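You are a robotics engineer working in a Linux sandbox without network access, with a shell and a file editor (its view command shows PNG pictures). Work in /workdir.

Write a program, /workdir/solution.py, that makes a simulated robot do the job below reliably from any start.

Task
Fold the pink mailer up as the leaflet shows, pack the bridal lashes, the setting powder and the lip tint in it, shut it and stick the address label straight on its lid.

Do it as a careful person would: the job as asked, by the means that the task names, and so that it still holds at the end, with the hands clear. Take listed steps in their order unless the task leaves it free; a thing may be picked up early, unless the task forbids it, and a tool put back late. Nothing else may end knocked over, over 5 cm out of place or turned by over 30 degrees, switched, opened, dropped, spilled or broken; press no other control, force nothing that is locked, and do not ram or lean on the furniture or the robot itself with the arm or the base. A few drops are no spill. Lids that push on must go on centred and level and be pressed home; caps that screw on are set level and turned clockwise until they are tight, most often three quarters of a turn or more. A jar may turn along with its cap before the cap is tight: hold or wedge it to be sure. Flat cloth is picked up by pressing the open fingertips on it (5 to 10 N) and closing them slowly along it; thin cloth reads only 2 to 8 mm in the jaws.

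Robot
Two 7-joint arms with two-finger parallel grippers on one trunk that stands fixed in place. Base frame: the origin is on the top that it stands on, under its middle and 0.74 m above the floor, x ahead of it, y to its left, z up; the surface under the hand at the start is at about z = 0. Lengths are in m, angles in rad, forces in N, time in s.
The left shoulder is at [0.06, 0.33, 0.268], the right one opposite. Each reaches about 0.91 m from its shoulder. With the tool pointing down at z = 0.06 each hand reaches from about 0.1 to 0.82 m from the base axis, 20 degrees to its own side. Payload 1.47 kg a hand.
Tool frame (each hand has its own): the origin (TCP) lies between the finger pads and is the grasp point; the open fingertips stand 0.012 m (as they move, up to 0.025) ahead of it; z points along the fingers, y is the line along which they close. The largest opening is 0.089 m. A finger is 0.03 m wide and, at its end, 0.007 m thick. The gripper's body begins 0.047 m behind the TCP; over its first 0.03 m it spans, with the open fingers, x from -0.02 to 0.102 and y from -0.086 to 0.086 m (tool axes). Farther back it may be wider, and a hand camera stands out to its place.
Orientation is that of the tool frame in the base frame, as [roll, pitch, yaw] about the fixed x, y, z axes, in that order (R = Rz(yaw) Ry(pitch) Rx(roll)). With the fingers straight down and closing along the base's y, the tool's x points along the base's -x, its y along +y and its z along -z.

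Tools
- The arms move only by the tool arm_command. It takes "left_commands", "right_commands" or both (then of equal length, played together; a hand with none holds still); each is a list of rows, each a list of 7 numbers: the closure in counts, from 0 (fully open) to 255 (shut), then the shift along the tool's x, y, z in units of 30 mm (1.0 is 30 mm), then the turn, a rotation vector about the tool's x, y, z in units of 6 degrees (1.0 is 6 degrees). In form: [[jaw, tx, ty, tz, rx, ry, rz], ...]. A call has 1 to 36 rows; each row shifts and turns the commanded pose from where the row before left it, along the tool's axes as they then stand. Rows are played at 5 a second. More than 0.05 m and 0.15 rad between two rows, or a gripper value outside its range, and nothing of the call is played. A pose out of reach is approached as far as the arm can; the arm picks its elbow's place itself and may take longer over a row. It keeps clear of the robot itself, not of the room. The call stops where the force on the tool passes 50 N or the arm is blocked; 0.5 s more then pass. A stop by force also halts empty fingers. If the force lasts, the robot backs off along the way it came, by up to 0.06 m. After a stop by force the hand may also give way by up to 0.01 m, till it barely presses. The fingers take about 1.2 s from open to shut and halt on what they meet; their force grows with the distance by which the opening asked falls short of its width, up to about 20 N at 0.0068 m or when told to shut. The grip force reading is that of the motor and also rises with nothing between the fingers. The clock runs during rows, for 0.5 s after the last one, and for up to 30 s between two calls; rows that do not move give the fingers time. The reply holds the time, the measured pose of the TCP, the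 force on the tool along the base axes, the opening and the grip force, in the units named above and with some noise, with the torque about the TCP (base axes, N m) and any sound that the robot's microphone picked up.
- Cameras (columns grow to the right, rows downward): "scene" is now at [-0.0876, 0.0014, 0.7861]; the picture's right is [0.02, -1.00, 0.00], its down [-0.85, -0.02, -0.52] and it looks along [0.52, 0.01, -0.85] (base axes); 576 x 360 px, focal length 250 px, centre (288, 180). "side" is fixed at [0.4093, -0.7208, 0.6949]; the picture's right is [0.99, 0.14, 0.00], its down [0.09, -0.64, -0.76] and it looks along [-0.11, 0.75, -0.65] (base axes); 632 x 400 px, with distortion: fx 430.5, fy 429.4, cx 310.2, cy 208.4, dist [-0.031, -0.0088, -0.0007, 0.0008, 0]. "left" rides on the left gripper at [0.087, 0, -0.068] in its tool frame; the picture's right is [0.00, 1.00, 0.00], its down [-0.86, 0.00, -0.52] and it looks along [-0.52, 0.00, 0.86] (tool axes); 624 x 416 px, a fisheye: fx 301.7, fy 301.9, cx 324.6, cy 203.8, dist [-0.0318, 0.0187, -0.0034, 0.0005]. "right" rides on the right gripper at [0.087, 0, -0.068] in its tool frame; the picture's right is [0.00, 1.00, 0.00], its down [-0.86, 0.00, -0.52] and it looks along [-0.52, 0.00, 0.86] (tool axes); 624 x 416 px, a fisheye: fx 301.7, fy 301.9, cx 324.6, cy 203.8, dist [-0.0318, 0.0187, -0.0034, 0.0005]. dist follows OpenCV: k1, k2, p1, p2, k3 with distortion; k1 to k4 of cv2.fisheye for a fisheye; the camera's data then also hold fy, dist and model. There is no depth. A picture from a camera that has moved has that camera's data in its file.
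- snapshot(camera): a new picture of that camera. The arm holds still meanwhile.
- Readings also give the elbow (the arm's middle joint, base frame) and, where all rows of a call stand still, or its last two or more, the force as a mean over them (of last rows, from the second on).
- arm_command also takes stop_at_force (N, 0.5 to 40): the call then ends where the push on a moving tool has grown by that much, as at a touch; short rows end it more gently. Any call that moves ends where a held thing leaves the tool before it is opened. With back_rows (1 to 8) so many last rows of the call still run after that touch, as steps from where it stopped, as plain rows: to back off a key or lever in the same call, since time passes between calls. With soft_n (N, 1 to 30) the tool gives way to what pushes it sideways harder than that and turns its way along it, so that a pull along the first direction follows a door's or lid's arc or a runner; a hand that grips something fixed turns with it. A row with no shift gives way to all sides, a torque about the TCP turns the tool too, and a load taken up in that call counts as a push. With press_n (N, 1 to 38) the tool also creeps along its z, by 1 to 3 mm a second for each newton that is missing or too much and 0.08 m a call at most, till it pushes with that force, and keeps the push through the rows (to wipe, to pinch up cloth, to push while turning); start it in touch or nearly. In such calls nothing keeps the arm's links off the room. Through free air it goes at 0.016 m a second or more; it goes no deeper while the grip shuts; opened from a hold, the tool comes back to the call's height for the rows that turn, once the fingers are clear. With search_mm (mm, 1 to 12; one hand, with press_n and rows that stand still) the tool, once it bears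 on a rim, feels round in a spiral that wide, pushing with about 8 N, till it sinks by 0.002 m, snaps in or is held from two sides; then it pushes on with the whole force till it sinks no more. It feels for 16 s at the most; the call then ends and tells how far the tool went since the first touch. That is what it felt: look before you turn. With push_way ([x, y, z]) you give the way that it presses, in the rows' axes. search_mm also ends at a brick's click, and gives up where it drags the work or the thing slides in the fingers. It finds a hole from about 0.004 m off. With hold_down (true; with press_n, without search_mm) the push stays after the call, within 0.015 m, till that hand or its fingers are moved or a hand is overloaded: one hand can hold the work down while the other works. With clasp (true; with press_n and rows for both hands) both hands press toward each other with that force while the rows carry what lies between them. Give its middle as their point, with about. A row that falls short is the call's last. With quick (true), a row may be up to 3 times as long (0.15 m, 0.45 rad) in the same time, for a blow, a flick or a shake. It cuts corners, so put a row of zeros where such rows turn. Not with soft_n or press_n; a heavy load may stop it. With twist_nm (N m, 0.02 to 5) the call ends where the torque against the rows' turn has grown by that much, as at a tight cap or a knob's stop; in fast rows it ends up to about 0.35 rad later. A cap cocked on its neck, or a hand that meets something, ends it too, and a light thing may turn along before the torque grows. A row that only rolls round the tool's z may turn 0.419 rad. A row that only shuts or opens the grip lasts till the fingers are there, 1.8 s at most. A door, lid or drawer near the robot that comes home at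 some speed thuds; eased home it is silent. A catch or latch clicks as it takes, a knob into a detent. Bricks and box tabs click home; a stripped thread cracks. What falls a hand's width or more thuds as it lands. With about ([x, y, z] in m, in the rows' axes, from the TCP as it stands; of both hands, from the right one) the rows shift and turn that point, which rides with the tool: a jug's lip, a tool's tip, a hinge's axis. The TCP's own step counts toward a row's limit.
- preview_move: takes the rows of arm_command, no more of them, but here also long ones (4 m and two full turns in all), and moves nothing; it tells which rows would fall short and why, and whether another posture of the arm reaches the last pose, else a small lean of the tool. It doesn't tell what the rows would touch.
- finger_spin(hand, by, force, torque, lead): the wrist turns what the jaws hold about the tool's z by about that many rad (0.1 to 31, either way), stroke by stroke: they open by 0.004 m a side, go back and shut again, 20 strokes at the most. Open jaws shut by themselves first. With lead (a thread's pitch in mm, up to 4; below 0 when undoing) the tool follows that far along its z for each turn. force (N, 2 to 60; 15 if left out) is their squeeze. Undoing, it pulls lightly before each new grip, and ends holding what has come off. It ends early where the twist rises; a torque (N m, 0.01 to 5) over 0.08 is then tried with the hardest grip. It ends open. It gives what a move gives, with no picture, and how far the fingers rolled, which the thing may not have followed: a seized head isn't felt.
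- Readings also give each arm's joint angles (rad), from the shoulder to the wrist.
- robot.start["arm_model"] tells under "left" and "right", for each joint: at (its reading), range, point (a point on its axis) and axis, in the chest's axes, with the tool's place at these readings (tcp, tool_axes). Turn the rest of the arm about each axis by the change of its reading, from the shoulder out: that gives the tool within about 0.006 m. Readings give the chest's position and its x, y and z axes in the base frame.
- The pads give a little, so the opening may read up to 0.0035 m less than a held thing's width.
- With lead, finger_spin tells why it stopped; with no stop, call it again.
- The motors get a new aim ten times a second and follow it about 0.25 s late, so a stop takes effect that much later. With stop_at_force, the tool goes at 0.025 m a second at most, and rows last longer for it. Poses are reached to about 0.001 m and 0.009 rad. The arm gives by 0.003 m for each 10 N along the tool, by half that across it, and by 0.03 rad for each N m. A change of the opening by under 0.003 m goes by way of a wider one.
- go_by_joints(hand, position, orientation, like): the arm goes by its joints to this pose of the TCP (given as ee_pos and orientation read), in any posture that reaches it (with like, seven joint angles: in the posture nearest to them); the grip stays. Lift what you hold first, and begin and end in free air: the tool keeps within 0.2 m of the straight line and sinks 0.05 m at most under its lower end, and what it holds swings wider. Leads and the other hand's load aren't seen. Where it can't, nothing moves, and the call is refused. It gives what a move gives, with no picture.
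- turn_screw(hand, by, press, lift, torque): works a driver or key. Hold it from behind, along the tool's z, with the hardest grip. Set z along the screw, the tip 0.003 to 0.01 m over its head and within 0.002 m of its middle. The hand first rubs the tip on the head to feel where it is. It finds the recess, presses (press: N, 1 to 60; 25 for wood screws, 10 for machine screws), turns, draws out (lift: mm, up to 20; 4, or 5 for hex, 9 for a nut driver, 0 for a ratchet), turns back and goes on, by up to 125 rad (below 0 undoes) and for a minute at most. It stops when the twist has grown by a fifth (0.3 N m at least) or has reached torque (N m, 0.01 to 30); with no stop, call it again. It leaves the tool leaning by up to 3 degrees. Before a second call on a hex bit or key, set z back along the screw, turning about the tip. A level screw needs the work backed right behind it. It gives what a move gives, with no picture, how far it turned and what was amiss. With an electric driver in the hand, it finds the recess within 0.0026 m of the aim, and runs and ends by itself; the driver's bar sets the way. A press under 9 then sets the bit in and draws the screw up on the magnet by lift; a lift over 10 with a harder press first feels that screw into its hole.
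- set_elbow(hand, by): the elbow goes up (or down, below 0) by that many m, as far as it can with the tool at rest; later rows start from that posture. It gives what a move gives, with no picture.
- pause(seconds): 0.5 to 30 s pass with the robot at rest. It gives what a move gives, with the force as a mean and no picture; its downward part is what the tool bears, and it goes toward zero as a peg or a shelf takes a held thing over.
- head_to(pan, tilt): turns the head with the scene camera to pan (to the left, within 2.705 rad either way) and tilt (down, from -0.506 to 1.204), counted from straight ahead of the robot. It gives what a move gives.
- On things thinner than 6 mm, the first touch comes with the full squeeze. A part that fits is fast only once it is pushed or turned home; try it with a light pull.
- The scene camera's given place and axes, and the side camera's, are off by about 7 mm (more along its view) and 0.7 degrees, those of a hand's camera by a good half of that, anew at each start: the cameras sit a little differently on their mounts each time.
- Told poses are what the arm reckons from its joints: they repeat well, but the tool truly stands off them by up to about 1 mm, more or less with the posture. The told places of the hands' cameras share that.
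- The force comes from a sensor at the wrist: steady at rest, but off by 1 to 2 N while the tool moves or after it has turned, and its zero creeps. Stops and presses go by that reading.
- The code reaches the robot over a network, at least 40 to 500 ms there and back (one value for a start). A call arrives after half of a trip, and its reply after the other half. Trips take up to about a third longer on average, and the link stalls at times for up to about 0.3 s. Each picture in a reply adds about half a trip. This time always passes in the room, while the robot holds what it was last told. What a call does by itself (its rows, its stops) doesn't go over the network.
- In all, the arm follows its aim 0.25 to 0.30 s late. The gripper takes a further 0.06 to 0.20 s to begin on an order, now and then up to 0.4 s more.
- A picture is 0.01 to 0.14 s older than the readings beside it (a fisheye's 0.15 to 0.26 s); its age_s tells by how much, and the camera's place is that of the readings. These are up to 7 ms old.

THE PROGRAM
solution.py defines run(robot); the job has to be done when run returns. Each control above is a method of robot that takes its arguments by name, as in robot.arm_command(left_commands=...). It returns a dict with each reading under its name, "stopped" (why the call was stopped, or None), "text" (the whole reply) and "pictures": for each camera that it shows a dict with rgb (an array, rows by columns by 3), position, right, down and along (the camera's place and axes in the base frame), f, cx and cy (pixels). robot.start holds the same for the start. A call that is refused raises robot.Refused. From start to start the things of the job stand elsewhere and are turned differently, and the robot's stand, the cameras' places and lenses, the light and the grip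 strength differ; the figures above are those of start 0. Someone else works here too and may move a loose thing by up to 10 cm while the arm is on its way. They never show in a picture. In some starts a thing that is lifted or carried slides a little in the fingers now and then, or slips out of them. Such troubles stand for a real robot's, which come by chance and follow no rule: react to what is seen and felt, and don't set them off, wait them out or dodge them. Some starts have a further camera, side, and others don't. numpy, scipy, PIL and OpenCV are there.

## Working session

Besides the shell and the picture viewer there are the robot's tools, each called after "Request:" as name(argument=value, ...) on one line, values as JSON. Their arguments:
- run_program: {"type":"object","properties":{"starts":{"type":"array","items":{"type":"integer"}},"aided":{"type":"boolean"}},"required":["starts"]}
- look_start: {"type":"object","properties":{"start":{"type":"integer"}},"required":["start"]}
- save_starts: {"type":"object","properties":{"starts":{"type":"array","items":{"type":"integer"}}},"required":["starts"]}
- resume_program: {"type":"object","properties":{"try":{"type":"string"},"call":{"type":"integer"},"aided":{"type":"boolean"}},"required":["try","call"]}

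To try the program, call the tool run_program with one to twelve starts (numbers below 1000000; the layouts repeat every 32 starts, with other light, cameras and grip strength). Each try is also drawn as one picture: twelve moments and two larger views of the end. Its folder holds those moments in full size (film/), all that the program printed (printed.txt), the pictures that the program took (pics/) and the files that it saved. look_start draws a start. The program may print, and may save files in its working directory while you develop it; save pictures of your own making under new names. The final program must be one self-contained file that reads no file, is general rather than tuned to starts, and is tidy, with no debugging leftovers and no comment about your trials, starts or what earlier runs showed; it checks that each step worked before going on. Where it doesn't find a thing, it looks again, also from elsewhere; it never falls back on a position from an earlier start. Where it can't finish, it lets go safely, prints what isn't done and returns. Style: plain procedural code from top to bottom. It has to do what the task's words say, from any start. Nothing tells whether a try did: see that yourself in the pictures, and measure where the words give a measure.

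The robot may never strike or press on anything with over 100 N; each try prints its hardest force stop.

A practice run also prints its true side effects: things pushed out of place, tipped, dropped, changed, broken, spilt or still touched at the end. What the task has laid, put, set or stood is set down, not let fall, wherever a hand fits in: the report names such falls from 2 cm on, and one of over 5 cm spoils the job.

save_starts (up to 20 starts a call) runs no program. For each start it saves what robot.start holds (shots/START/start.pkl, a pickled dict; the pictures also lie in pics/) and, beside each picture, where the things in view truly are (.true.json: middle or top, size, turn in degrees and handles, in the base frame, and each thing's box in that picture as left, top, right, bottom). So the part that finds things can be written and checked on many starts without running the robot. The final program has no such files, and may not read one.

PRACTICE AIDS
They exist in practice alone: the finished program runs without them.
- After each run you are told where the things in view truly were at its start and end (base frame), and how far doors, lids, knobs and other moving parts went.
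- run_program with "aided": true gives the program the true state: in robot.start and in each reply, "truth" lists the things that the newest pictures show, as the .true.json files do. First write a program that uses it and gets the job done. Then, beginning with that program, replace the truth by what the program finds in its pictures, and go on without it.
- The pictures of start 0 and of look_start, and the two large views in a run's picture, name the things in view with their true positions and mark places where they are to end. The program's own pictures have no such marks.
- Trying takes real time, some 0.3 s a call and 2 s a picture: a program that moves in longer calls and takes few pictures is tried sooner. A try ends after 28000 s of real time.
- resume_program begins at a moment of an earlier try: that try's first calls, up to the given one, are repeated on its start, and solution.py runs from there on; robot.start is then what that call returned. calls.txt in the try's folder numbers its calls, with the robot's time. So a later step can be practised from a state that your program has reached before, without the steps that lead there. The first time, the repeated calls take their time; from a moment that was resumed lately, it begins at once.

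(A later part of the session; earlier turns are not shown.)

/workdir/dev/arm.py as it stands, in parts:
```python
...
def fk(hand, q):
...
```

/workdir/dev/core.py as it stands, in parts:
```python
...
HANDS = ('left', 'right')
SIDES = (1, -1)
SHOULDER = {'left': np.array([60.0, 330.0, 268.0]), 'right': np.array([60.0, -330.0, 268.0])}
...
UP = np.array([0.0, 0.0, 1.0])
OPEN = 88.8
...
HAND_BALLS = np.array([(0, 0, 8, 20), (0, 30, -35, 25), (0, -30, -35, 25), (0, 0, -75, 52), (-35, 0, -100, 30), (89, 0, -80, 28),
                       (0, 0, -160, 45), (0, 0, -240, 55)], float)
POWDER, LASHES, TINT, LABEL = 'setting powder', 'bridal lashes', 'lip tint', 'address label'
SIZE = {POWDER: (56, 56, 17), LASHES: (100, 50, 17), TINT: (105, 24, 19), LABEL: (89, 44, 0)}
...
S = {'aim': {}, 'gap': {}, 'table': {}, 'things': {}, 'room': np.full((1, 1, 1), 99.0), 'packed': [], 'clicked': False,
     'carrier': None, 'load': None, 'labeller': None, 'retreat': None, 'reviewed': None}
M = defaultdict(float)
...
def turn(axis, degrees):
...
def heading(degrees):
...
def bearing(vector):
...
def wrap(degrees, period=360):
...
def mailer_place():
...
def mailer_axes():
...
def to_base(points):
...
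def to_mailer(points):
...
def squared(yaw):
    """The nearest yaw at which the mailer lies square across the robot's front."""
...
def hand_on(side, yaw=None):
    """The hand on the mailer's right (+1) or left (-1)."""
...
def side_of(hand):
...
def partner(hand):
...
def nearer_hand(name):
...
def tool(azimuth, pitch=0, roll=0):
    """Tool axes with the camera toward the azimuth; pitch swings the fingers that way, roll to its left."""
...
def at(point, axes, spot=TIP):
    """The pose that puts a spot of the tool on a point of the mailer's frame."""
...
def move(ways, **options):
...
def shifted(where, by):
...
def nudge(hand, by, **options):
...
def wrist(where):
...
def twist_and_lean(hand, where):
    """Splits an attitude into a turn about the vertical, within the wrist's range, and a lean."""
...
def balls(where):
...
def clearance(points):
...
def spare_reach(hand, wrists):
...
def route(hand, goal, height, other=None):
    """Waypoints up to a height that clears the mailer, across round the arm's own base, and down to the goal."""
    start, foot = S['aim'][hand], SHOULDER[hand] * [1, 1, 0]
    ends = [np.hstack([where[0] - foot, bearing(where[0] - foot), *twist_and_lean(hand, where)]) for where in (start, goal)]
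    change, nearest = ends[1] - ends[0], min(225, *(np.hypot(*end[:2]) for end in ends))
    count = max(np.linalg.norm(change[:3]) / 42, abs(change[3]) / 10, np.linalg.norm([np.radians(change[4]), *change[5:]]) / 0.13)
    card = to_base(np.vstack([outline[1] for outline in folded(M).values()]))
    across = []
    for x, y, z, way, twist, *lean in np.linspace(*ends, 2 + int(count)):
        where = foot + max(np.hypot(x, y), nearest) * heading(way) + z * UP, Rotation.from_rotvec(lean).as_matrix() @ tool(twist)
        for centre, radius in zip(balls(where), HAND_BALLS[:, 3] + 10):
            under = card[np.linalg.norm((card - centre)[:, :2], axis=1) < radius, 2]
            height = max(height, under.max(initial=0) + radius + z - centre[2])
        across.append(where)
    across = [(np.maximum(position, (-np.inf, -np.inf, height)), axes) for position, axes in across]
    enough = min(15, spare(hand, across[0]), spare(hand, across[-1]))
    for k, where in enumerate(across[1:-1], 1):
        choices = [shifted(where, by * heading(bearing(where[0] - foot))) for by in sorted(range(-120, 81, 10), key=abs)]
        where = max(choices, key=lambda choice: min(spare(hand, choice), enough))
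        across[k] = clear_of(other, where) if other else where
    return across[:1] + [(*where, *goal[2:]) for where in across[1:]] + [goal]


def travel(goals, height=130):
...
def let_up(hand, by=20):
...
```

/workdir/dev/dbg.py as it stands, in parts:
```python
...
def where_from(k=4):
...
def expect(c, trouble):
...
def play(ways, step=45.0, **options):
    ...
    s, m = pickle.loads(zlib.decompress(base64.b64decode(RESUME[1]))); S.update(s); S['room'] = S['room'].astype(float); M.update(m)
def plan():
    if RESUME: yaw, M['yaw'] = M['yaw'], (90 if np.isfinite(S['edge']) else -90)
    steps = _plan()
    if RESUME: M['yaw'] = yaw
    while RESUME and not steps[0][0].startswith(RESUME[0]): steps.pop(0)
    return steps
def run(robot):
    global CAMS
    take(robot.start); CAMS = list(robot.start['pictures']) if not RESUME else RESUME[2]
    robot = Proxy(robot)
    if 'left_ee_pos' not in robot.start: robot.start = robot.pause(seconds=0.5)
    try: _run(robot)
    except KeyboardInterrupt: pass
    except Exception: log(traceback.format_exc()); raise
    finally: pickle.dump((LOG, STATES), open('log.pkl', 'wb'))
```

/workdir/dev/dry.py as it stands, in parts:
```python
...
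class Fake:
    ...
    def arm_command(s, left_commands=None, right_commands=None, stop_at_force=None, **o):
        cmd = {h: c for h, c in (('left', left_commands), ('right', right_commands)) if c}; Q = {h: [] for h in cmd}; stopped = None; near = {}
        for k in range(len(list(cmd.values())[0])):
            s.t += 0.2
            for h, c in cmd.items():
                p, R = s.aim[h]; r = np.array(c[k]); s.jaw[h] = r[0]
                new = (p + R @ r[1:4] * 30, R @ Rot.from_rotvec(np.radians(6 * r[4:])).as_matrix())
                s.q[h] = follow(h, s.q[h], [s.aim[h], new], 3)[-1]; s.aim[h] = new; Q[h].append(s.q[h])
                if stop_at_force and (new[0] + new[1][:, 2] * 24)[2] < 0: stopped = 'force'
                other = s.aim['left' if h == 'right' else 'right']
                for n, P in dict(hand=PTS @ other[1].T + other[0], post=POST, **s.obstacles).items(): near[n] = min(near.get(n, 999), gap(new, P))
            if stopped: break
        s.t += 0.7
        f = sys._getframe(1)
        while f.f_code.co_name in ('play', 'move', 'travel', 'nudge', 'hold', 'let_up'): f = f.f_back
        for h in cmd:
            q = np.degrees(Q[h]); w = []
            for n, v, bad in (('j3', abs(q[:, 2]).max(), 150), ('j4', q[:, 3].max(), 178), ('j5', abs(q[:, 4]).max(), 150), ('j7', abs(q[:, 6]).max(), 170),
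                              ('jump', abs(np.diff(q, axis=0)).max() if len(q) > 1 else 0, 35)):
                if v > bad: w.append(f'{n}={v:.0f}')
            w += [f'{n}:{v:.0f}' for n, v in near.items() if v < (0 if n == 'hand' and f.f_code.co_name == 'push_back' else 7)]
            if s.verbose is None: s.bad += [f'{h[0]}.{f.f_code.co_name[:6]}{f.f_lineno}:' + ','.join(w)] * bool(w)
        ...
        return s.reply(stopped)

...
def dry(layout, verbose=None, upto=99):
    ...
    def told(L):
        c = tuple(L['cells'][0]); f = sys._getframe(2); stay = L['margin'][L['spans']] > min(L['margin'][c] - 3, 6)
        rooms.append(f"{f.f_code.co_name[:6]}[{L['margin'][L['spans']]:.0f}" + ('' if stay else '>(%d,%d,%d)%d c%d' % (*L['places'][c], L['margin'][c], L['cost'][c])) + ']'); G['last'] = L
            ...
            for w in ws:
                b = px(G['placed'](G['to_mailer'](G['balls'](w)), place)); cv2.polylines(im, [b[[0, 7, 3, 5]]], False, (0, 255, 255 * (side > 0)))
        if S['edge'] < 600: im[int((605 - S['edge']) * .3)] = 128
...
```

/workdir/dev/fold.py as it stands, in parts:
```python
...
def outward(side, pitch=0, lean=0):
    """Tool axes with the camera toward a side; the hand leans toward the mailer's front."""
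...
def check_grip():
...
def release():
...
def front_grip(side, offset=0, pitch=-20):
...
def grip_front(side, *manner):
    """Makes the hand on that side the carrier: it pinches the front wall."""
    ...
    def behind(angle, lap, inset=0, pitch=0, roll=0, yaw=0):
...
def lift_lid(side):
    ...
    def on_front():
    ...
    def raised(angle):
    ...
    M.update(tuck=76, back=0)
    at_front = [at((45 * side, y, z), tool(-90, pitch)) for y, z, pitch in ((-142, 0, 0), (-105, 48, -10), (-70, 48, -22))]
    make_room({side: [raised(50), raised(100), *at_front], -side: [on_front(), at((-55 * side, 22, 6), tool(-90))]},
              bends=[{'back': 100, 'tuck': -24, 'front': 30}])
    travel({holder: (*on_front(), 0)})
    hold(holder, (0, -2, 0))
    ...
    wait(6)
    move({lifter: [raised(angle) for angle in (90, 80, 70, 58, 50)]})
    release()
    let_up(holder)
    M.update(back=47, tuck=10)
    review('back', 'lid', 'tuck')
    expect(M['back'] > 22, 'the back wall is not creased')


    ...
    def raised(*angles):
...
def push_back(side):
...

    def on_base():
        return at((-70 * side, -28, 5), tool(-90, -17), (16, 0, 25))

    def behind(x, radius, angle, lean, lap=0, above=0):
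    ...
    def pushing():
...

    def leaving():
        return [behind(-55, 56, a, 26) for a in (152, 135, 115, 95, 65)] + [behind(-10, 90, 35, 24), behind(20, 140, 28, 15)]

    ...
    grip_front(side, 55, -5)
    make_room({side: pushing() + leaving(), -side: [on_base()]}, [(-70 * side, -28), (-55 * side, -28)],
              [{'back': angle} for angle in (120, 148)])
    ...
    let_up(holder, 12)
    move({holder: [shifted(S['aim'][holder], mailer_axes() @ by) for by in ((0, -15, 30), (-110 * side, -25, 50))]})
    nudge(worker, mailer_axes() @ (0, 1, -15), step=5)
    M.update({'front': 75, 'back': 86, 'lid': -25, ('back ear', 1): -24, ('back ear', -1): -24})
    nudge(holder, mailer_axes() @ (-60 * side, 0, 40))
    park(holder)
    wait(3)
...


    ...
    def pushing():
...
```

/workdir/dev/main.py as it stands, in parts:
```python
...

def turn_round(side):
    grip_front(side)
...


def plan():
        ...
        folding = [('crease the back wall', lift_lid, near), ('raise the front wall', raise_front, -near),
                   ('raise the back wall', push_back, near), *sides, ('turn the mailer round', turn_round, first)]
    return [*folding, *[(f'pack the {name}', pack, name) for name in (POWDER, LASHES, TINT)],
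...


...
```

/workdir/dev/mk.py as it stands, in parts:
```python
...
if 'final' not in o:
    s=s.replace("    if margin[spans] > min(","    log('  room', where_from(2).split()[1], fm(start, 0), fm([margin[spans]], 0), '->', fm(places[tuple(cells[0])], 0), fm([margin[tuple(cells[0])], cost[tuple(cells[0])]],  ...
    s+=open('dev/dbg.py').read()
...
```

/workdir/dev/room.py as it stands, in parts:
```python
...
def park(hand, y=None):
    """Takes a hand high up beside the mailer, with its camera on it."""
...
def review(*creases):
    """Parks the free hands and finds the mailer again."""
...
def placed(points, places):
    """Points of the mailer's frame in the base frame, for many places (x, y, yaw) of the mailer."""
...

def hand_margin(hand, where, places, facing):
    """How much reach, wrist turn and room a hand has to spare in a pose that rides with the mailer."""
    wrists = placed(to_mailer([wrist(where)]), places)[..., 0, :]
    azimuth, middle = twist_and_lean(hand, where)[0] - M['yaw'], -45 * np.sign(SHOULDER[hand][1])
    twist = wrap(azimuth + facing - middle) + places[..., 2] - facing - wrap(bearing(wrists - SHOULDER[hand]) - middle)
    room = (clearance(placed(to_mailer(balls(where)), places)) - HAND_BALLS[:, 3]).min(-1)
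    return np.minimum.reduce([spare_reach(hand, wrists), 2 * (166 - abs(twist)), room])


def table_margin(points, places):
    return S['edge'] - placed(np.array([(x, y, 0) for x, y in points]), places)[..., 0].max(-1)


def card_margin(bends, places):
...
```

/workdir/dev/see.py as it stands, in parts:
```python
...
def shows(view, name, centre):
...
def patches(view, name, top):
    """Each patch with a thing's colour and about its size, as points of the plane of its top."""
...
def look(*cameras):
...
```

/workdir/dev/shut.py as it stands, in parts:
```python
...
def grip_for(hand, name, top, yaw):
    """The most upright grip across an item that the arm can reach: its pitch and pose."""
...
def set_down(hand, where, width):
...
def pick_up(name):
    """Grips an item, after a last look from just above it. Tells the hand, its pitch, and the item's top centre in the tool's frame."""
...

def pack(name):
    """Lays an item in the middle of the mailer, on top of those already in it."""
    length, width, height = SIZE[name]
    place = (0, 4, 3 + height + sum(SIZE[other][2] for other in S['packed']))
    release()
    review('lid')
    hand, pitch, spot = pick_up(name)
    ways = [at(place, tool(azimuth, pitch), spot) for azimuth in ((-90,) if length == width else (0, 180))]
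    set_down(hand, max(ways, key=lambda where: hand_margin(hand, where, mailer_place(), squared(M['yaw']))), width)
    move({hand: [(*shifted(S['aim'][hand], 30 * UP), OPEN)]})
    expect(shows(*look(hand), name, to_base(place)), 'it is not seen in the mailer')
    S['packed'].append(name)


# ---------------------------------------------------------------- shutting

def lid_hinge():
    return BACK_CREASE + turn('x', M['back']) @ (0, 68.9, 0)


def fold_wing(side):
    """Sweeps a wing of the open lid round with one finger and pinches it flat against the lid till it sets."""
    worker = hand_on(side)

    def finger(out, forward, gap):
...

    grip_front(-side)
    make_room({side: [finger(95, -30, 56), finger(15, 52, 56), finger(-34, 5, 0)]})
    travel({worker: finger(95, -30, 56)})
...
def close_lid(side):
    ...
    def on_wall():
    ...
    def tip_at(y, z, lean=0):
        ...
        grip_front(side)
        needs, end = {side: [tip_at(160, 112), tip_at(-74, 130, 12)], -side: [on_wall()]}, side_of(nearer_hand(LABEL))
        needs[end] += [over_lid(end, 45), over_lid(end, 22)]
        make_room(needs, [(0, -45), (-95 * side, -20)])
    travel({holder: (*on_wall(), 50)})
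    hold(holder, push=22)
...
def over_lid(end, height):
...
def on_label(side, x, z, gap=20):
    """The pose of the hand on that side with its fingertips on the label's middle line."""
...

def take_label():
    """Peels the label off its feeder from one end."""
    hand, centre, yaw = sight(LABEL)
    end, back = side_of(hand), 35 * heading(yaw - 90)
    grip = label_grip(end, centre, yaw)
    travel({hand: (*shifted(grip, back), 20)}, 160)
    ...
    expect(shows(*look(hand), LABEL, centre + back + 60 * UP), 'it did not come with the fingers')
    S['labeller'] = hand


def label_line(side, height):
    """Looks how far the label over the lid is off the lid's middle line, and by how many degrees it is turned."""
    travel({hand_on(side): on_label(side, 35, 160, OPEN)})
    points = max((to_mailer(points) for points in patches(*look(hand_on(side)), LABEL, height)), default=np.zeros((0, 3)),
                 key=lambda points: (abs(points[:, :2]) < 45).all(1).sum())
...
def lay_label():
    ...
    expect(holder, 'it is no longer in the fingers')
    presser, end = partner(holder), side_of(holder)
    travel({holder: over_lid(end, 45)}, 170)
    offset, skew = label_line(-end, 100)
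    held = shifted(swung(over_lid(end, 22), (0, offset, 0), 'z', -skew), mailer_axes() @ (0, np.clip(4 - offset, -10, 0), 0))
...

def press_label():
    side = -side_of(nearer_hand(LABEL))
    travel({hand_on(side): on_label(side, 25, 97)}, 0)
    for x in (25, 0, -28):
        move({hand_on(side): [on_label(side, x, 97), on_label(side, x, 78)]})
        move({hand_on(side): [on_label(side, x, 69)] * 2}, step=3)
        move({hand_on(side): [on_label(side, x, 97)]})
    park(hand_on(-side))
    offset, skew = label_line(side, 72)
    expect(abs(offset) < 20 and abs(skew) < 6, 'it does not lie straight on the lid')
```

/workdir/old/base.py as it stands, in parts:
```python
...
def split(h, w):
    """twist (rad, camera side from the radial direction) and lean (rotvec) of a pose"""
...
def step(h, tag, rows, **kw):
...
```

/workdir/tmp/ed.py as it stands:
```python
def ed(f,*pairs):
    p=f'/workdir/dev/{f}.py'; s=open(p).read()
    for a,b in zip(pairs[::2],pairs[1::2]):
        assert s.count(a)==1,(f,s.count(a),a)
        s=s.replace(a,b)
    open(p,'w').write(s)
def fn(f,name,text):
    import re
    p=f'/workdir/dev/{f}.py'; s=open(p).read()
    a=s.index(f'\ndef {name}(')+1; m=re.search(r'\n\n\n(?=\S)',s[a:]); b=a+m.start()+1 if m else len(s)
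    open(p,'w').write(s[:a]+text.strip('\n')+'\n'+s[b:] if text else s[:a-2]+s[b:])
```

View /workdir/tmp/o.png

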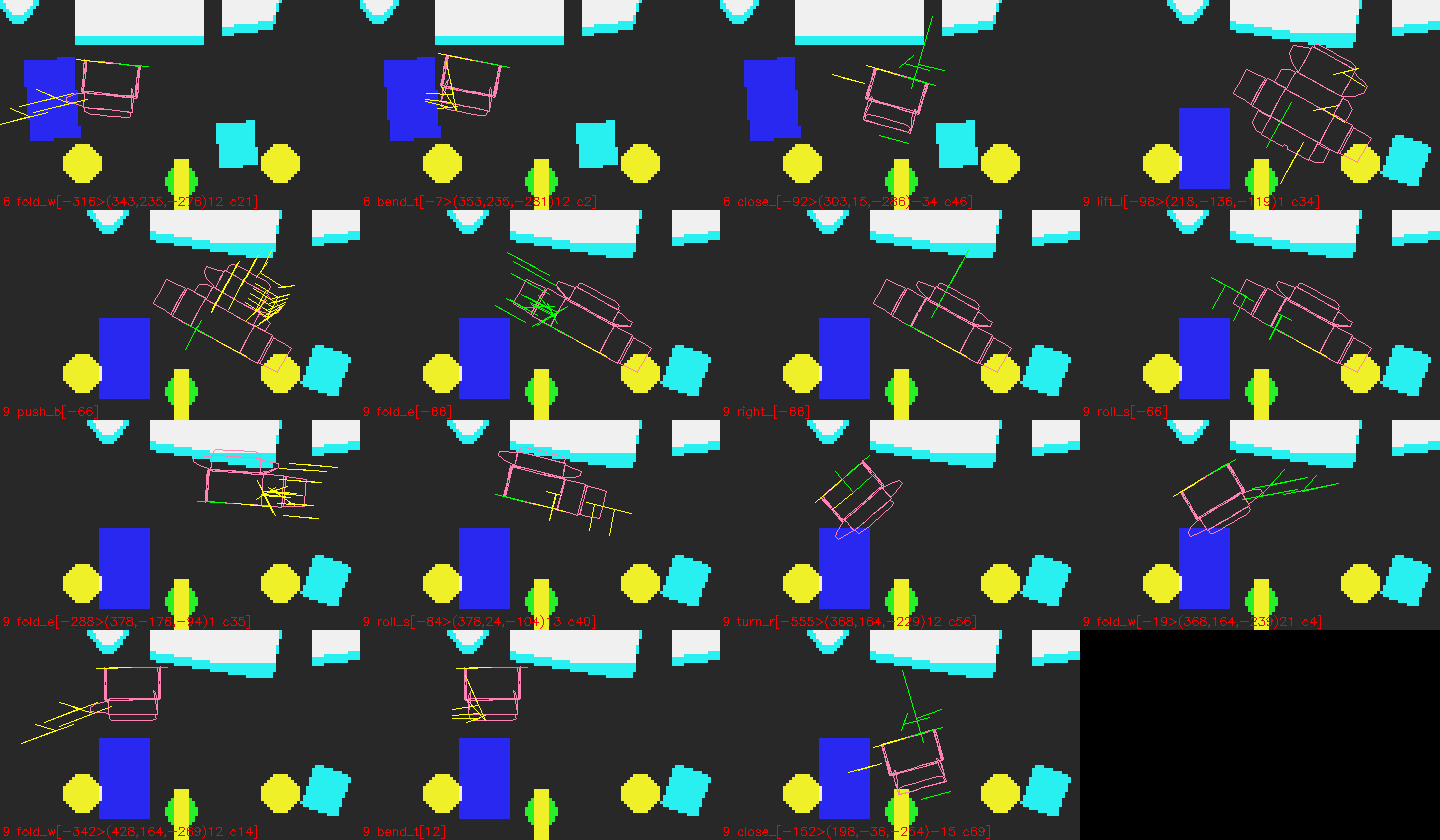

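```bash
cd /workdir && cat > tmp/e.py <<'EOF'
exec(open('tmp/ed.py').read())
fn('room', 'make_room', '''
def way_to_room(grips, needs, pressed=((0, -15),), bends=(), facing=None):
    """The places by which the gripping hands can slide the mailer to the nearest one with room for the next step.

    There the hands can take the needed poses, the pressed points are over the table, and the card can bend.
    """
    start, facing = mailer_place(), facing or squared(M['yaw'])
    spans = (24, 22, 12 if abs(wrap(M['yaw'] - facing)) < 60 else 36)
    places = start + np.stack(np.meshgrid(*(np.arange(-n, n + 1) for n in spans), indexing='ij'), -1) * (10, 10, 5)
    passing = np.minimum.reduce([card_margin({}, places), table_margin([(0, 20)], places)]
                                + [hand_margin(hand, where, places, squared(M['yaw'])) for hand, where in grips.items()])
    askew = wrap(places[..., 2] - facing)
    margin = np.minimum.reduce([passing, table_margin(pressed, places), 5 * (55 - abs(askew))]
                               + [card_margin(bend, places) for bend in bends]
                               + [hand_margin(hand, where, places, places[..., 2] - askew) for hand in needs for where in needs[hand]])
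    toll, cost = 1 + np.minimum(passing - 8, 0) ** 2 / 4, np.full(margin.shape, 1e6)
    cost[spans] = 0
    strides = np.linalg.norm(np.indices((3, 3, 3)) - 1, axis=0)
    for _ in range(2 * max(spans)):
        cost = np.minimum(cost, ndimage.grey_erosion(cost, structure=-strides, mode='nearest') + toll)
    cells = [np.array(np.unravel_index((np.minimum(margin, 12) - cost / 8).argmax(), cost.shape))]
    if margin[spans] > min(margin[tuple(cells[0])] - 3, 6):
        return []
    cost = np.pad(cost, 1, constant_values=1e6)
    while tuple(cells[-1]) != spans:
        around = cost[tuple(slice(k, k + 3) for k in cells[-1])] + strides
        cells.append(cells[-1] - 1 + np.unravel_index(around.argmin(), around.shape))
    return [places[tuple(cell)] for cell in cells[::-1]]


def slide(hands, path):
    move({hand: [(placed(to_mailer([position]), place)[0], turn('z', place[2] - M['yaw']) @ axes) for place in path]
          for hand, (position, axes) in S['aim'].items() if hand in hands})
    M['x'], M['y'], M['yaw'] = path[-1]


def make_room(needs, *more, **options):
    """Slides the mailer in the carrier's grip to where the poses, listed by the side of their hand, have room."""
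    hand = S['carrier']
    needs = {hand_on(side): needs.get(side, []) + ([front_grip(side)] if M['front'] > 45 else []) for side in SIDES}
    path = way_to_room({hand: S['aim'][hand]}, needs, *more, **options)
    if path:
        park(partner(hand), (min if hand == 'left' else max)(place[1] for place in path))
        slide([hand], path)
        check_grip()
        review()
''')
ed('fold', "-side: [on_front(), at((-55 * side, 22, 6), tool(-90))]},", "-side: [on_front(), front_grip(-side, 55, -5)]},")
ed('shut', """        needs, end = {side: [tip_at(160, 112), tip_at(-74, 130, 12)], -side: [on_wall()]}, side_of(nearer_hand(LABEL))
        needs[end] += [over_lid(end, 45), over_lid(end, 22)]
        make_room(needs, [(0, -45), (-95 * side, -20)])
""", """        make_room({side: [tip_at(160, 112), tip_at(-74, 130, 12)], -side: [on_wall()]}, [(0, -45), (-95 * side, -20)])
""", "def take_label():", '''def label_end(hand):
    return SIDES[HANDS.index(hand)]


def present_lid():
    """Slides the shut mailer between both hands to where a level hand can get over its lid."""
    holder = nearer_hand(LABEL)
    end, sides = label_end(holder), {hand: side_of(hand) for hand in HANDS}

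    def beside(clear):
        return {hand: (*at((side * (110.8 + clear), 0, 35), outward(sides['right'])), 50) for hand, side in sides.items()}

    review()
    held = over_lid(end, 22)
    needs = {holder: [held, shifted(held, -50 * held[1][:, 2]), shifted(held, 30 * held[1][:, 0])], partner(holder): [on_label(-end, 48, 72)]}
    path = way_to_room(beside(10), needs, [(-60, -30), (60, -30)], facing=90 + 35 * end)
    if path:
        travel(beside(12))
        move({hand: [where] for hand, where in beside(-1).items()}, step=4)
        slide(HANDS, path)
        move({hand: [where] for hand, where in beside(12).items()})
        review('lid')


def take_label():''', "end, back = side_of(hand), 35", "end, back, stand = label_end(hand), 35", " * heading(yaw - 90)\n", " * heading(yaw - 90), S['aim'][hand]\n",
"    S['labeller'] = hand\n", "    S['labeller'] = hand\n    travel({hand: stand}, 160)\n",
"def label_line(side, height):", "def label_line(hand, height):",
"    travel({hand_on(side): on_label(side, 35, 160, OPEN)})", "    side = label_end(hand)\n    travel({hand: on_label(side, 35, 160, OPEN)})",
"patches(*look(hand_on(side)), LABEL", "patches(*look(hand), LABEL", "partner(holder), side_of(holder)", "partner(holder), label_end(holder)", "label_line(-end, 100)", "label_line(presser, 100)")
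fn('shut', 'press_label', '''
def press_label():
    presser = partner(nearer_hand(LABEL))
    side = label_end(presser)
    park(partner(presser))
    travel({presser: on_label(side, 25, 97)}, 0)
    for x in (25, 0, -28):
        move({presser: [on_label(side, x, 97), on_label(side, x, 78)]})
        move({presser: [on_label(side, x, 69)] * 2}, step=3)
        move({presser: [on_label(side, x, 97)]})
    offset, skew = label_line(presser, 72)
    expect(abs(offset) < 20 and abs(skew) < 6, 'it does not lie straight on the lid')
''')
fn('main', 'turn_round', '')
fn('main', 'plan', '''
def plan():
    """The steps of the job. Which wall is creased first depends on whether the lid lies toward the robot or away from it."""
    first, near = side_of(nearer_hand(TINT)), side_of(HANDS[int(M['y'] < 0)])
    if hand_on(1) == 'left':
        walls = [('raise the front wall', raise_front, 1), ('crease the back wall', lever_back, -1), ('raise the back wall', push_back, -1)]
    else:
        walls = [('crease the back wall', lift_lid, near), ('raise the front wall', raise_front, -near), ('raise the back wall', push_back, -near)]
    return [*walls, ('lock one side', make_side, first), ('lock the other side', make_side, -first),
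            *[(f'pack the {name}', pack, name) for name in (POWDER, LASHES, TINT)],
            ('fold one wing', fold_wing, -1), ('fold the other wing', fold_wing, 1), ('bend the tuck flap', bend_tuck, 1),
            ('shut the lid', close_lid, -1), ('make room for the label', present_lid), ('take the label', take_label),
            ('lay the label on', lay_label), ('press the label down', press_label)]
''')
s = open('dev/dry.py').read()
s = s.replace("f = sys._getframe(2); stay", "f = sys._getframe(2); f = f.f_back if f.f_code.co_name == 'make_room' else f; stay").replace("255 * (side > 0)", "255 * (side == 'left')")
s = s.replace("'hold', 'let_up')", "'hold', 'let_up', 'slide')")
open('dev/dry.py', 'w').write(s)
s = open('dev/mk.py').read().replace("where_from(2).split()[1]", "where_from(3).split()[-1]"); open('dev/mk.py', 'w').write(s)
EOF
python3 tmp/e.py; python3 dev/mk.py; export OMP_NUM_THREADS=1 OPENBLAS_NUM_THREADS=1; (python3 dev/dry.py 1 18 19 23 > tmp/d1.txt 2>&1 &  python3 dev/dry.py 24 11 6 9 > tmp/d2.txt 2>&1; wait); cat tmp/d1.txt tmp/d2.txt | cut -c1-600
```

```text
Traceback (most recent call last):
  File "/workdir/dev/dry.py", line 121, in <module>
    for layout in sys.argv[1:]: t = time.time(); dry(int(layout)); print('    cpu', round(time.time() - t))
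                                                 ~~~^^^^^^^^^^^^^
  File "/workdir/dev/dry.py", line 117, in dry
    G['run'](robot)
    ~~~~~~~~^^^^^^^
  File "main", line 56, in run
  File "main", line 24, in attempt
  File "shut", line 241, in lay_label
  File "/workdir/dev/dry.py", line 115, in <lambda>
    G.update(told=told, locate=locate, find=find, look=lambda *c: [None], survey=lambda: None, label_line=lambda side, h: G['travel']({G['hand_on'](side): G['on_label'](side, 35, 160, 88)}) or (4, 0), shows=lambda *a: True, hold=lambda *a, **k: None, check_grip=lambda: None, plan=lambda: plan()[:upto],
                                                                                                                                       ~~~~~~~~~~~~^^^^^^
  File "core", line 82, in hand_on
TypeError: can't multiply sequence by non-int of type 'numpy.float64'
Traceback (most recent call last):
  File "/workdir/dev/dry.py", line 121, in <module>
    for layout in sys.argv[1:]: t = time.time(); dry(int(layout)); print('    cpu', round(time.time() - t))
                                                 ~~~^^^^^^^^^^^^^
  File "/workdir/dev/dry.py", line 117, in dry
    G['run'](robot)
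    ~~~~~~~~^^^^^^^
  File "main", line 56, in run
  File "main", line 24, in attempt
  File "shut", line 241, in lay_label
  File "/workdir/dev/dry.py", line 115, in <lambda>
    G.update(told=told, locate=locate, find=find, look=lambda *c: [None], survey=lambda: None, label_line=lambda side, h: G['travel']({G['hand_on'](side): G['on_label'](side, 35, 160, 88)}) or (4, 0), shows=lambda *a: True, hold=lambda *a, **k: None, check_grip=lambda: None, plan=lambda: plan()[:upto],
                                                                                                                                       ~~~~~~~~~~~~^^^^^^
  File "core", line 82, in hand_on
TypeError: can't multiply sequence by non-int of type 'numpy.float64'
```

```bash
cd /workdir && sed -i "s/lambda side, h: G\['travel'\]({G\['hand_on'\](side): G\['on_label'\](side,/lambda hand, h: G['travel']({hand: G['on_label'](G['label_end'](hand),/" dev/dry.py && cat > tmp/dd.sh <<'EOF'
#!/bin/bash
# dd.sh LAYOUTS: dry runs, two at a time
cd /workdir; export OMP_NUM_THREADS=1 OPENBLAS_NUM_THREADS=1
printf '%s\n' "$@" | xargs -P2 -I{} sh -c 'python3 dev/dry.py {} > tmp/dry_{}.txt 2>&1'
for l in "$@"; do grep -v "cpu" tmp/dry_$l.txt | cut -c1-${W:-520}; done
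EOF
chmod +x tmp/dd.sh; tmp/dd.sh 1 24 18 19 23 11 6 9
```

```text
1 edge 485 t507 lever_[-23>(361,-43,83)12 c17] push_b[-42>(401,-43,68)19 c9] fold_e[-89>(451,17,78)12 c14] right_[19] roll_s[-15>(441,17,83)14 c2] fold_e[-43>(411,-13,53)13 c14] roll_s[13] fold_w[-114>(421,-13,98)11 c18] fold_w[-109>(451,-83,63)13 c17] bend_t[21] close_[-27>(421,-93,73)12 c7] presen[-197>(191,-193,133)-25 c76] 
     r.push_b196:jump=37 r.roll_s275:jump=43 r.roll_s279:jump=47 r.presen203:j4=178 l.lay_la240:j7=239 l.lay_la243:j7=241 r.lay_la245:j4=178 l.lay_la247:j7=243 l.lay_la248:j7=246 l.park10:j7=246 r.press_259:j4=179 r.press_259:j4=178
24 edge 395 t495 lever_[-30>(365,27,93)13 c36] push_b[-16>(375,97,113)8 c15] fold_e[-24>(325,107,118)15 c10] right_[18] roll_s[18] fold_e[-163>(325,27,68)12 c23] roll_s[24] fold_w[-129>(355,17,108)13 c17] fold_w[-202>(355,17,68)13 c16] bend_t[26] close_[-33>(335,17,93)15 c10] presen[-137>(195,-133,153)2 c52] 
     r.fold_w98:j4=181 l.presen204:post:1 r.presen204:post:1 l.lay_la240:j7=244 l.lay_la243:j7=246 l.lay_la247:j7=248,post:7 l.lay_la248:j7=253,post:6 l.park10:j7=253,post:5
18 edge inf t657 lift_l[-50>(199,114,-63)-11 c108] push_b[-55>(319,-86,-98)-6 c147] fold_e[-40>(339,-116,-78)-3 c9] right_[-57>(319,-176,-78)-12 c25] roll_s[-13>(349,-166,-83)12 c6] fold_e[1>(359,-156,-83)11 c2] roll_s[-93>(339,54,-98)13 c43] fold_w[-57>(319,54,-73)12 c10] fold_w[9] bend_t[-5>(299,44,-78)12 c4] close_[-14>(269,64,-93)11 c7] presen[-465>(389,-146,17)12 c56] 
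     r.lift_l123:post:0 r.lift_l129:post:0 l.raise_59:j4=180 l.raise_70:post:0 l.park10:j4=180 r.push_b190:j4=178 r.let_go16:j4=178 l.fold_e235:jump=36 r.roll_s275:j4=181 r.roll_s279:j4=181 r.fold_e235:jump=36 l.set_do42:j4=188,j5=157,j7=279,jump=170 l.pack73:j7=274 l.park10:j5=208,j7=276 l.park10:j5=211 l.pick_u50:j4=618,j5=1080,j7=187 l.pick_u58:j4=618,j5=1077,j7=187 l.set_do38:j4=669,j5=1080,j7=210 l.set_do40:j4=667,j5=1028,j7=208 l.set_do42:j4=669,j5=1031,j7=211 l.pack73:j4=671,j5=1031,j7=212 l.park10:j4=671,j5
19 edge inf t661 lift_l[-60>(211,124,-60)-5 c77] push_b[-57>(231,14,-100)-8 c73] fold_e[-80>(311,-126,-85)6 c44] right_[-30>(261,-36,-105)1 c31] roll_s[-46>(321,-76,-85)12 c15] fold_e[-15>(351,-96,-85)11 c6] roll_s[-74>(341,74,-95)13 c35] fold_w[-60>(311,74,-75)20 c9] fold_w[-59>(291,64,-85)14 c5] bend_t[18] close_[-6>(271,64,-95)12 c4] presen[-475>(331,-116,20)13 c62] 
     l.raise_59:j4=180 l.raise_70:post:0 l.raise_73:post:5 l.raise_75:post:5 l.park10:j4=179 r.push_b190:j7=179,post:3 r.let_go16:j7=179,post:3 r.push_b194:j7=292 r.push_b196:j7=389 l.push_b199:j4=188 r.push_b200:j7=383 l.push_b202:j4=189 l.park10:j4=187 r.push_b205:j7=384 r.park10:j7=422 r.fold_e233:jump=36 r.fold_e235:jump=45 r.bend_t122:j7=218 r.bend_t124:j7=184,jump=36 r.take_l213:j4=179,post:2 r.take_l216:post:6 r.take_l220:post:0
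23 edge inf t666 lift_l[-37>(202,-119,-118)-6 c72] push_b[-58>(212,-89,-113)-33 c6] fold_e[-32] right_[-32] roll_s[-36>(302,-99,-88)12 c383] fold_e[-44>(362,-189,-88)-3 c20] roll_s[-97>(332,31,-98)2 c45] fold_w[1>(322,31,-93)17 c2] fold_w[-30>(312,21,-103)13 c4] bend_t[-5>(262,1,-88)12 c11] close_[-15>(352,191,-93)12 c44] presen[-465>(192,-19,47)12 c429] 
     l.lift_l123:post:0 l.lift_l129:post:0 r.raise_59:j4=180 r.raise_70:post:0 r.push_b191:j4=179 r.push_b198:j4=179 r.push_b199:j4=190 r.push_b202:j4=188 r.park10:j4=183 r.grip_f38:j4=183 r.grip_f40:j4=182 l.fold_e233:j5=160 l.fold_e235:j5=161,jump=39 r.make_r156:j4=178,j7=197 r.roll_s275:j4=184,j7=207 r.roll_s279:j4=184,j7=207 r.let_go16:j7=202 r.park10:j7=228 r.fold_e235:jump=36 l.pick_u58:post:4 l.set_do38:post:6 r.bend_t122:j7=196 r.bend_t124:jump=36 l.presen203:post:0 r.presen203:post:0 r.park10:jump=42
11 edge inf t657 lift_l[-56>(206,-124,-119)-5 c79] push_b[-60>(226,-84,-109)-33 c9] fold_e[-25>(306,-24,-104)13 c132] right_[-57>(316,76,-84)13 c21] roll_s[-62>(326,-74,-84)12 c30] fold_e[-30>(296,116,-94)0 c43] roll_s[4>(306,116,-94)12 c2] fold_w[13] fold_w[-22>(296,46,-99)12 c14] bend_t[-5>(266,-4,-94)12 c12] close_[-1>(336,146,-84)12 c34] presen[-420>(216,-74,31)15 c111] 
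     l.lift_l123:post:7 l.lift_l129:post:7 r.raise_59:j4=180 r.raise_70:post:0 r.push_b191:j4=178 r.push_b198:j4=178 r.push_b199:j4=193 r.push_b202:j4=190 r.park10:j4=185 r.grip_f38:j4=178 r.fold_e233:j5=153,jump=36 r.fold_e235:j5=153,jump=50 l.roll_s275:j4=180 l.roll_s279:j4=180 l.pick_u58:post:4 r.bend_t122:j7=223 r.bend_t124:j7=192 r.let_go16:j7=174 l.presen203:post:1 r.presen203:post:1
6 edge inf t665 lift_l[-37>(213,125,-61)0 c28] push_b[-58>(173,35,-86)-9 c148] fold_e[-194>(313,-125,-86)10 c131] right_[-57>(223,35,-81)3 c39] roll_s[-103>(343,-75,-81)12 c28] fold_e[-12>(383,-165,-91)15 c20] roll_s[-84>(363,45,-101)15 c43] fold_w[-57>(333,45,-76)14 c11] fold_w[-60>(313,35,-91)15 c7] bend_t[11] close_[-16>(273,35,-96)17 c8] presen[-480>(213,35,54)7 c65] 
     l.raise_59:j4=180 l.raise_70:post:1 l.park10:j4=179 r.make_r156:post:0 r.push_b190:post:0 r.let_go16:post:0 r.push_b194:j7=273,post:0 r.push_b196:j7=376 l.push_b199:j4=192 r.push_b200:j7=373 l.push_b202:j4=190 l.park10:j4=186 r.push_b205:j7=374 r.park10:j7=405 r.grip_f40:post:0 r.make_r156:post:0 l.fold_e235:jump=41 r.fold_e235:jump=38 r.bend_t122:j7=220 r.bend_t124:j7=187
9 edge inf t650 lift_l[-98>(218,-136,-119)1 c34] push_b[-66>(278,84,-74)-5 c178] fold_e[-158>(328,34,-104)12 c100] right_[-57>(308,114,-89)7 c17] roll_s[-84>(328,-76,-84)13 c39] fold_e[-17>(318,114,-94)12 c39] roll_s[19] fold_w[19] fold_w[-4>(318,94,-99)13 c4] bend_t[13] close_[13] presen[-495>(268,-116,16)13 c58] 
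     r.raise_59:j4=181 r.raise_60:j4=178 r.raise_64:j4=179 r.raise_70:j4=179 l.push_b194:j7=280 l.push_b196:j7=376 l.push_b200:j7=372 l.push_b205:j7=373 l.park10:j7=404 l.fold_e233:j5=150,jump=39 l.fold_e235:j5=150,jump=49 r.fold_e233:jump=39 r.fold_e235:jump=48 r.roll_s277:j7=172 l.pick_u58:post:6 r.bend_t122:j7=217 r.bend_t124:j7=198 r.let_go16:j7=179
```

```bash
cd /workdir && python3 -c "
import sys; sys.path.insert(0,'dev')
from arm import *
for j4 in (181,160,140,120,100,80,60,40,20,0):
    p,R,pts,axs=fk('left',np.radians([0,0,0,j4,0,40,0])); w=p-247*R[:,2]-np.array([60,330,268]); d=np.linalg.norm(w)
    print(j4,round(d),round(np.degrees(np.arccos(abs(w@axs[4])/d)),1), end=' | ')
"
```

```text
181 207 62.1 | 160 315 64.9 | 140 416 61.2 | 120 507 55.1 | 100 584 47.9 | 80 645 40.1 | 60 687 31.9 | 40 709 23.6 | 20 709 15.3 | 0 689 6.9 | 
```

```bash
cd /workdir && cat > tmp/e.py <<'EOF'
exec(open('tmp/ed.py').read())
fn('room', 'hand_margin', '''
def hand_margin(hand, where, places, facing):
    """How much reach, wrist turn and room a hand has to spare in a pose that rides with the mailer."""
    wrists = placed(to_mailer([wrist(where)]), places)[..., 0, :]
    out, middle = wrists - SHOULDER[hand], -45 * np.sign(SHOULDER[hand][1])
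    twist = wrap(twist_and_lean(hand, where)[0] - M['yaw'] + facing - middle) + places[..., 2] - facing - wrap(bearing(out) - middle)
    distance, way = np.linalg.norm(out, axis=-1), np.radians(bearing(out) - places[..., 2] + M['yaw'])
    dip = np.radians(np.interp(distance, (300, 500, 660), (65, 56, 37))) - np.arcsin(out[..., 2] / distance)
    forearm = np.stack([np.cos(dip) * np.cos(way), np.cos(dip) * np.sin(way), -np.sin(dip)], -1)
    last_joint = twist + wrap(bearing(forearm @ where[1]) - twist)
    room = (clearance(placed(to_mailer(balls(where)), places)) - HAND_BALLS[:, 3]).min(-1)
    return np.minimum.reduce([spare_reach(hand, wrists), 2 * (166 - abs(twist)), 2 * (172 - abs(last_joint)), room])
''')
ed('room', "    cells = [np.array(np.unravel_index((np.minimum(margin, 12) - cost / 8).argmax(), cost.shape))]",
"""    worth = np.minimum(margin, 12) - np.maximum(cost, cost[passing > 8].min(initial=1e6)) / 8
    cells = [np.array(np.unravel_index(worth.argmax(), cost.shape))]""")
ed('core', "    change, nearest = ends[1]", """    turned = bearing(wrist(start) - foot) + np.sign(foot[1]) * np.degrees(S['reply'][hand + '_joint angles'][6])
    ends[0][4] += wrap(turned - ends[0][4]) * 0 + 360 * round((ends[0][3] + wrap(bearing(wrist(start) - foot) - ends[0][3]) + np.sign(foot[1]) * np.degrees(S['reply'][hand + '_joint angles'][6]) - ends[0][4]) / 360)
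    change, nearest = ends[1]""")
ed('core', """    turned = bearing(wrist(start) - foot) + np.sign(foot[1]) * np.degrees(S['reply'][hand + '_joint angles'][6])
    ends[0][4] += wrap(turned - ends[0][4]) * 0 + 360 * round((ends[0][3] + wrap(bearing(wrist(start) - foot) - ends[0][3]) + np.sign(foot[1]) * np.degrees(S['reply'][hand + '_joint angles'][6]) - ends[0][4]) / 360)
""", """    wound = ends[0][3] + np.sign(foot[1]) * np.clip(np.degrees(S['reply'][hand + '_joint angles'][6]), -90, 90)
    ends[0][4] = wound + wrap(ends[0][4] - wound)
""")
ed('fold', """    at_front = [at((45 * side, y, z), tool(-90, pitch)) for y, z, pitch in ((-142, 0, 0), (-105, 48, -10), (-70, 48, -22))]
    make_room({side: [raised(50), raised(100), *at_front], -side: [on_front(), front_grip(-side, 55, -5)]},
              bends=[{'back': 100, 'tuck': -24, 'front': 30}])
""", """    make_room({side: [raised(50), raised(100)], -side: [on_front()]}, bends=[{'back': 100, 'tuck': -24}])
""", """(90, 80, 70, 58, 50)]})
    release()
    let_up(holder)
    M.update(back=47, tuck=10)
    review('back', 'lid', 'tuck')
""", """(90, 80, 70, 58, 45)]})
    let_up(holder)
    M.update(back=45, tuck=31)
    check_grip()
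    at_front = [at((45 * side, y, z), tool(-90, pitch)) for y, z, pitch in ((-142, 0, 0), (-105, 48, -10), (-70, 48, -22))]
    make_room({side: [*at_front, front_grip(side, 55, -5)], -side: [at((-55 * side, 22, 6), tool(-90))]})
    release()
    M['tuck'] = 15
    review('back', 'lid', 'tuck')
""", "[behind(-10, 90, 35, 24), behind(20, 140, 28, 15)]", "[behind(-10, 90, 35, 24, 1), behind(20, 140, 28, 15, 1)]",
"    make_room({side: pushing() + leaving(), -side: [on_base()]}, [(-70 * side, -28), (-55 * side, -28)],",
"    make_room({side: pushing() + leaving(), -side: [on_base(), on_base(110, 25, 60)]}, [(-70 * side, -28), (-55 * side, -28)],",
"""    def on_base():
        return at((-70 * side, -28, 5), tool(-90, -17), (16, 0, 25))""", """    def on_base(aside=0, forward=0, above=0):
        return at((-(70 + aside) * side, -28 - forward, 5 + above), tool(-90, -17), (16, 0, 25))""",
"[shifted(S['aim'][holder], mailer_axes() @ by) for by in ((0, -15, 30), (-110 * side, -25, 50))]", "[on_base(0, 15, 40), on_base(110, 25, 60)]",
"    nudge(holder, mailer_axes() @ (-60 * side, 0, 40))\n", "    play({holder: [on_base(170, 25, 100)]})\n")
ed('main', "push_back, -near)", "push_back, near)")
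ed('shut', "facing=90 + 35 * end", "facing=90 if holder == 'left' else 35")
fn('shut', 'pack', '''
def pack(name):
    """Lays an item in the middle of the mailer, on top of those already in it."""
    length, width, height = SIZE[name]
    hand, place = nearer_hand(name), (0, 4, 3 + height + sum(SIZE[other][2] for other in S['packed']))

    def ease(where):
        return hand_margin(hand, where, mailer_place(), squared(M['yaw']))

    def inside(pitch, spot=(0, 0, 5)):
        return max((at(place, tool(azimuth, pitch), spot) for azimuth in ((-90,) if length == width else (0, 180))), key=ease)

    pitch = grip_for(hand, name, *S['things'][name])[0]
    if ease(inside(pitch)) < 6:
        grip_front(side_of(S['carrier'] or hand))
        make_room({side_of(hand): [inside(pitch)]})
    release()
    review('lid')
    hand, pitch, spot = pick_up(name)
    set_down(hand, inside(pitch, spot), width)
    move({hand: [(*shifted(S['aim'][hand], 30 * UP), OPEN)]})
    expect(shows(*look(hand), name, to_base(place)), 'it is not seen in the mailer')
    S['packed'].append(name)
''')
s = open('dev/dry.py').read().replace("if len(q) > 1 else 0, 35)", "if len(q) > 1 else 0, 55)"); open('dev/dry.py', 'w').write(s)
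EOF
python3 tmp/e.py; python3 dev/mk.py; W=400 tmp/dd.sh 1 24 18 19 23 11 6 9
```

```text
1 edge 485 t496 lever_[-29>(371,-43,93)13 c19] push_b[-79>(381,-33,73)15 c8] fold_e[-84>(451,17,78)12 c16] right_[19] roll_s[-15>(441,17,83)14 c2] fold_e[-43>(411,-13,53)13 c14] roll_s[13] fold_w[-262>(421,-13,98)11 c18] fold_w[-109>(451,-83,63)13 c17] bend_t[21] close_[-27>(421,-93,73)12 c7] presen[-197>(341,-93,113)12 c19] 
     r.push_b196:post:5
24 edge 395 t482 lever_[-52>(365,27,93)13 c36] push_b[-16>(355,57,93)11 c6] fold_e[-12>(325,107,118)15 c13] right_[18] roll_s[18] fold_e[-163>(325,27,68)12 c23] roll_s[24] fold_w[-267>(355,17,108)13 c17] fold_w[-329>(355,17,68)13 c16] bend_t[26] close_[-33>(335,17,93)15 c10] presen[-16>(325,27,98)12 c2] 
     r.fold_w108:j4=181
18 edge inf t684 lift_l[-50>(119,144,-113)13 c15] lift_l[-118>(249,84,-73)1 c81] push_b[-33>(229,54,-78)-15 c29] fold_e[-183>(329,274,-98)0 c69] right_[-57>(229,64,-73)-15 c47] roll_s[-126>(429,-156,-73)7 c52] fold_e[9] roll_s[-114>(339,64,-103)-5 c50] fold_w[-60>(289,64,-78)18 c12] fold_w[24] bend_t[-114>(349,-136,-88)13 c43] close_[-4>(329,-116,-103)10 c7] presen[-415>(199,34,-23)-33 c45] 
     l.raise_70:post:3 r.push_b201:j4=179,post:6 r.push_b204:j4=182 r.park10:j4=182 l.pick_u50:j4=618,j5=1080,j7=187 l.pick_u58:j4=618,j5=1077,j7=187 l.set_do38:j4=665,j5=1080,j7=214 l.set_do40:j4=663,j5=1028,j7=211 l.set_do42:j4=666,j5=1030,j7=215 l.pack83:j4=668,j5=1031,j7=216 l.park10:j4=668,j5=1075,j7=216 l.sight13:j4=645,j5=1078,j7=177 l.pick_u50:j4=618,j5=1091,j7=180 l.pick_u58:j4=618,j5=109
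19 edge inf t680 lift_l[-60>(141,194,-105)3 c18] lift_l[-151>(251,64,-80)8 c37] push_b[-30>(221,54,-85)-9 c6] fold_e[-180>(351,274,-85)-9 c67] right_[-57>(211,54,-80)-9 c59] roll_s[-109>(401,-166,-75)6 c52] fold_e[7] roll_s[-117>(351,54,-105)-7 c58] fold_w[-60>(311,54,-75)20 c13] fold_w[-53>(291,54,-85)14 c4] bend_t[-109>(331,-106,-85)16 c33] close_[-15>(321,-106,-100)14 c6] presen[-400>(271,24,-2
     l.raise_59:post:6 l.raise_60:post:6 l.raise_70:post:2 r.push_b193:post:2 r.push_b200:post:3 r.push_b201:j4=179,post:0 r.push_b204:j4=184 r.park10:j4=184 l.pick_u50:j4=235 l.pick_u58:j4=232 l.set_do38:j4=271 l.set_do40:j4=268 l.set_do42:j4=272 l.pack83:j4=274 l.park10:j4=274 l.sight13:j4=262 l.pick_u50:j4=236 l.pick_u58:j4=233 l.set_do38:j4=272 l.set_do40:j4=269 l.set_do42:j4=274 l.pack83:j4=2
23 edge inf t686 lift_l[-37>(122,-159,-73)13 c14] lift_l[-124>(252,-79,-103)4 c36] push_b[-33>(212,-59,-93)-16 c151] fold_e[-165>(312,1,-103)15 c142] right_[-57>(312,121,-88)9 c25] roll_s[-113>(332,-99,-78)-8 c45] fold_e[-40>(362,-189,-88)-3 c19] roll_s[-116>(332,31,-103)-20 c46] fold_w[-10>(322,41,-98)13 c2] fold_w[-11>(312,21,-103)13 c4] bend_t[-110>(292,-119,-83)2 c30] close_[-31>(252,1,-98)4 c
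     r.raise_70:post:6 l.push_b193:post:0 l.push_b200:post:0 l.push_b201:j4=179,post:0 l.push_b204:j4=184 l.park10:j4=183 l.right_248:j7=175 l.right_249:j7=175 r.roll_s279:j4=179 l.pick_u58:post:4 l.park10:j3=164,post:0 r.lay_la250:j4=196,j7=178 r.lay_la250:j4=179,j7=255 r.lay_la253:j7=242 r.lay_la257:j7=243 r.lay_la258:j7=259 r.park10:j4=185,j7=268,hand:0
11 edge inf t682 lift_l[-42>(116,-164,-69)13 c9] lift_l[-129>(256,-74,-104)8 c35] push_b[-33>(216,-54,-99)-12 c107] fold_e[-172>(306,-4,-104)13 c110] right_[-57>(316,76,-84)13 c17] roll_s[-95>(326,-134,-79)3 c42] fold_e[-34>(356,-274,-94)-3 c30] roll_s[-127>(336,-54,-109)-48 c88] fold_w[-60>(296,-54,-89)17 c9] fold_w[-22>(296,-54,-99)21 c4] bend_t[-109>(296,-124,-84)2 c15] close_[-28>(256,-4,-99)6
     r.raise_70:post:3 l.push_b193:post:1 l.push_b200:post:2 l.push_b201:j4=180,post:0 l.push_b204:j4=184 l.park10:j4=184 r.roll_s279:j4=182 r.roll_s281:j4=179 l.pick_u58:post:4 l.presen213:post:6 r.presen213:post:6 l.park10:post:0 r.lay_la250:j4=197 r.lay_la250:j7=179 r.lay_la253:j7=176 r.lay_la257:j7=176 r.lay_la258:j7=183 r.park10:j4=192,j7=183,hand:0
6 edge inf t672 lift_l[-31>(203,65,-61)12 c22] lift_l[-56>(253,65,-81)16 c11] push_b[-22>(233,55,-81)-5 c4] fold_e[-177>(293,55,-101)-15 c13] right_[-57>(223,35,-81)3 c18] roll_s[-103>(393,-175,-76)6 c49] fold_e[-17>(383,-175,-86)12 c4] roll_s[-112>(363,45,-106)-8 c46] fold_w[-60>(333,45,-76)14 c13] fold_w[-60>(313,35,-91)15 c7] bend_t[-108>(313,-95,-81)11 c26] close_[-29>(303,-65,-101)12 c9] pres
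     l.raise_70:post:4 r.push_b201:j4=178,post:6 r.push_b204:j4=182 r.park10:j4=182 l.fold_e235:j5=153 l.fold_e237:j5=155 l.close_165:j7=181 l.close_166:j7=181 l.close_167:j7=174 l.presen213:post:2 r.presen213:post:2 l.presen214:post:2 r.presen214:post:2 l.park10:post:4 r.lay_la250:j4=190,post:0 r.lay_la253:post:0 r.lay_la257:post:0 r.lay_la258:post:0 r.park10:j4=181,post:0
9 edge inf t690 lift_l[-17>(118,-166,-69)13 c4] lift_l[-130>(278,-86,-104)15 c37] push_b[-29>(248,-66,-104)-4 c46] fold_e[-195>(318,-16,-104)14 c17] right_[-57>(308,114,-89)7 c27] roll_s[-112>(328,-106,-79)-8 c45] fold_e[-29>(378,-176,-94)1 c17] roll_s[-108>(408,44,-114)2 c46] fold_w[-57>(388,84,-89)13 c12] fold_w[-60>(338,44,-104)13 c12] bend_t[-107>(308,-116,-84)15 c34] close_[-24>(298,-46,-99)1
     l.fold_e235:j5=163 l.fold_e237:j5=164 l.roll_s279:j4=178 l.pick_u58:post:6 l.park10:post:0 r.lay_la250:j4=198,j7=177 r.lay_la250:j4=183,j7=254 r.lay_la253:j7=240 r.lay_la257:j7=240 r.lay_la258:j7=259 r.park10:j4=187,j7=263,hand:0
```

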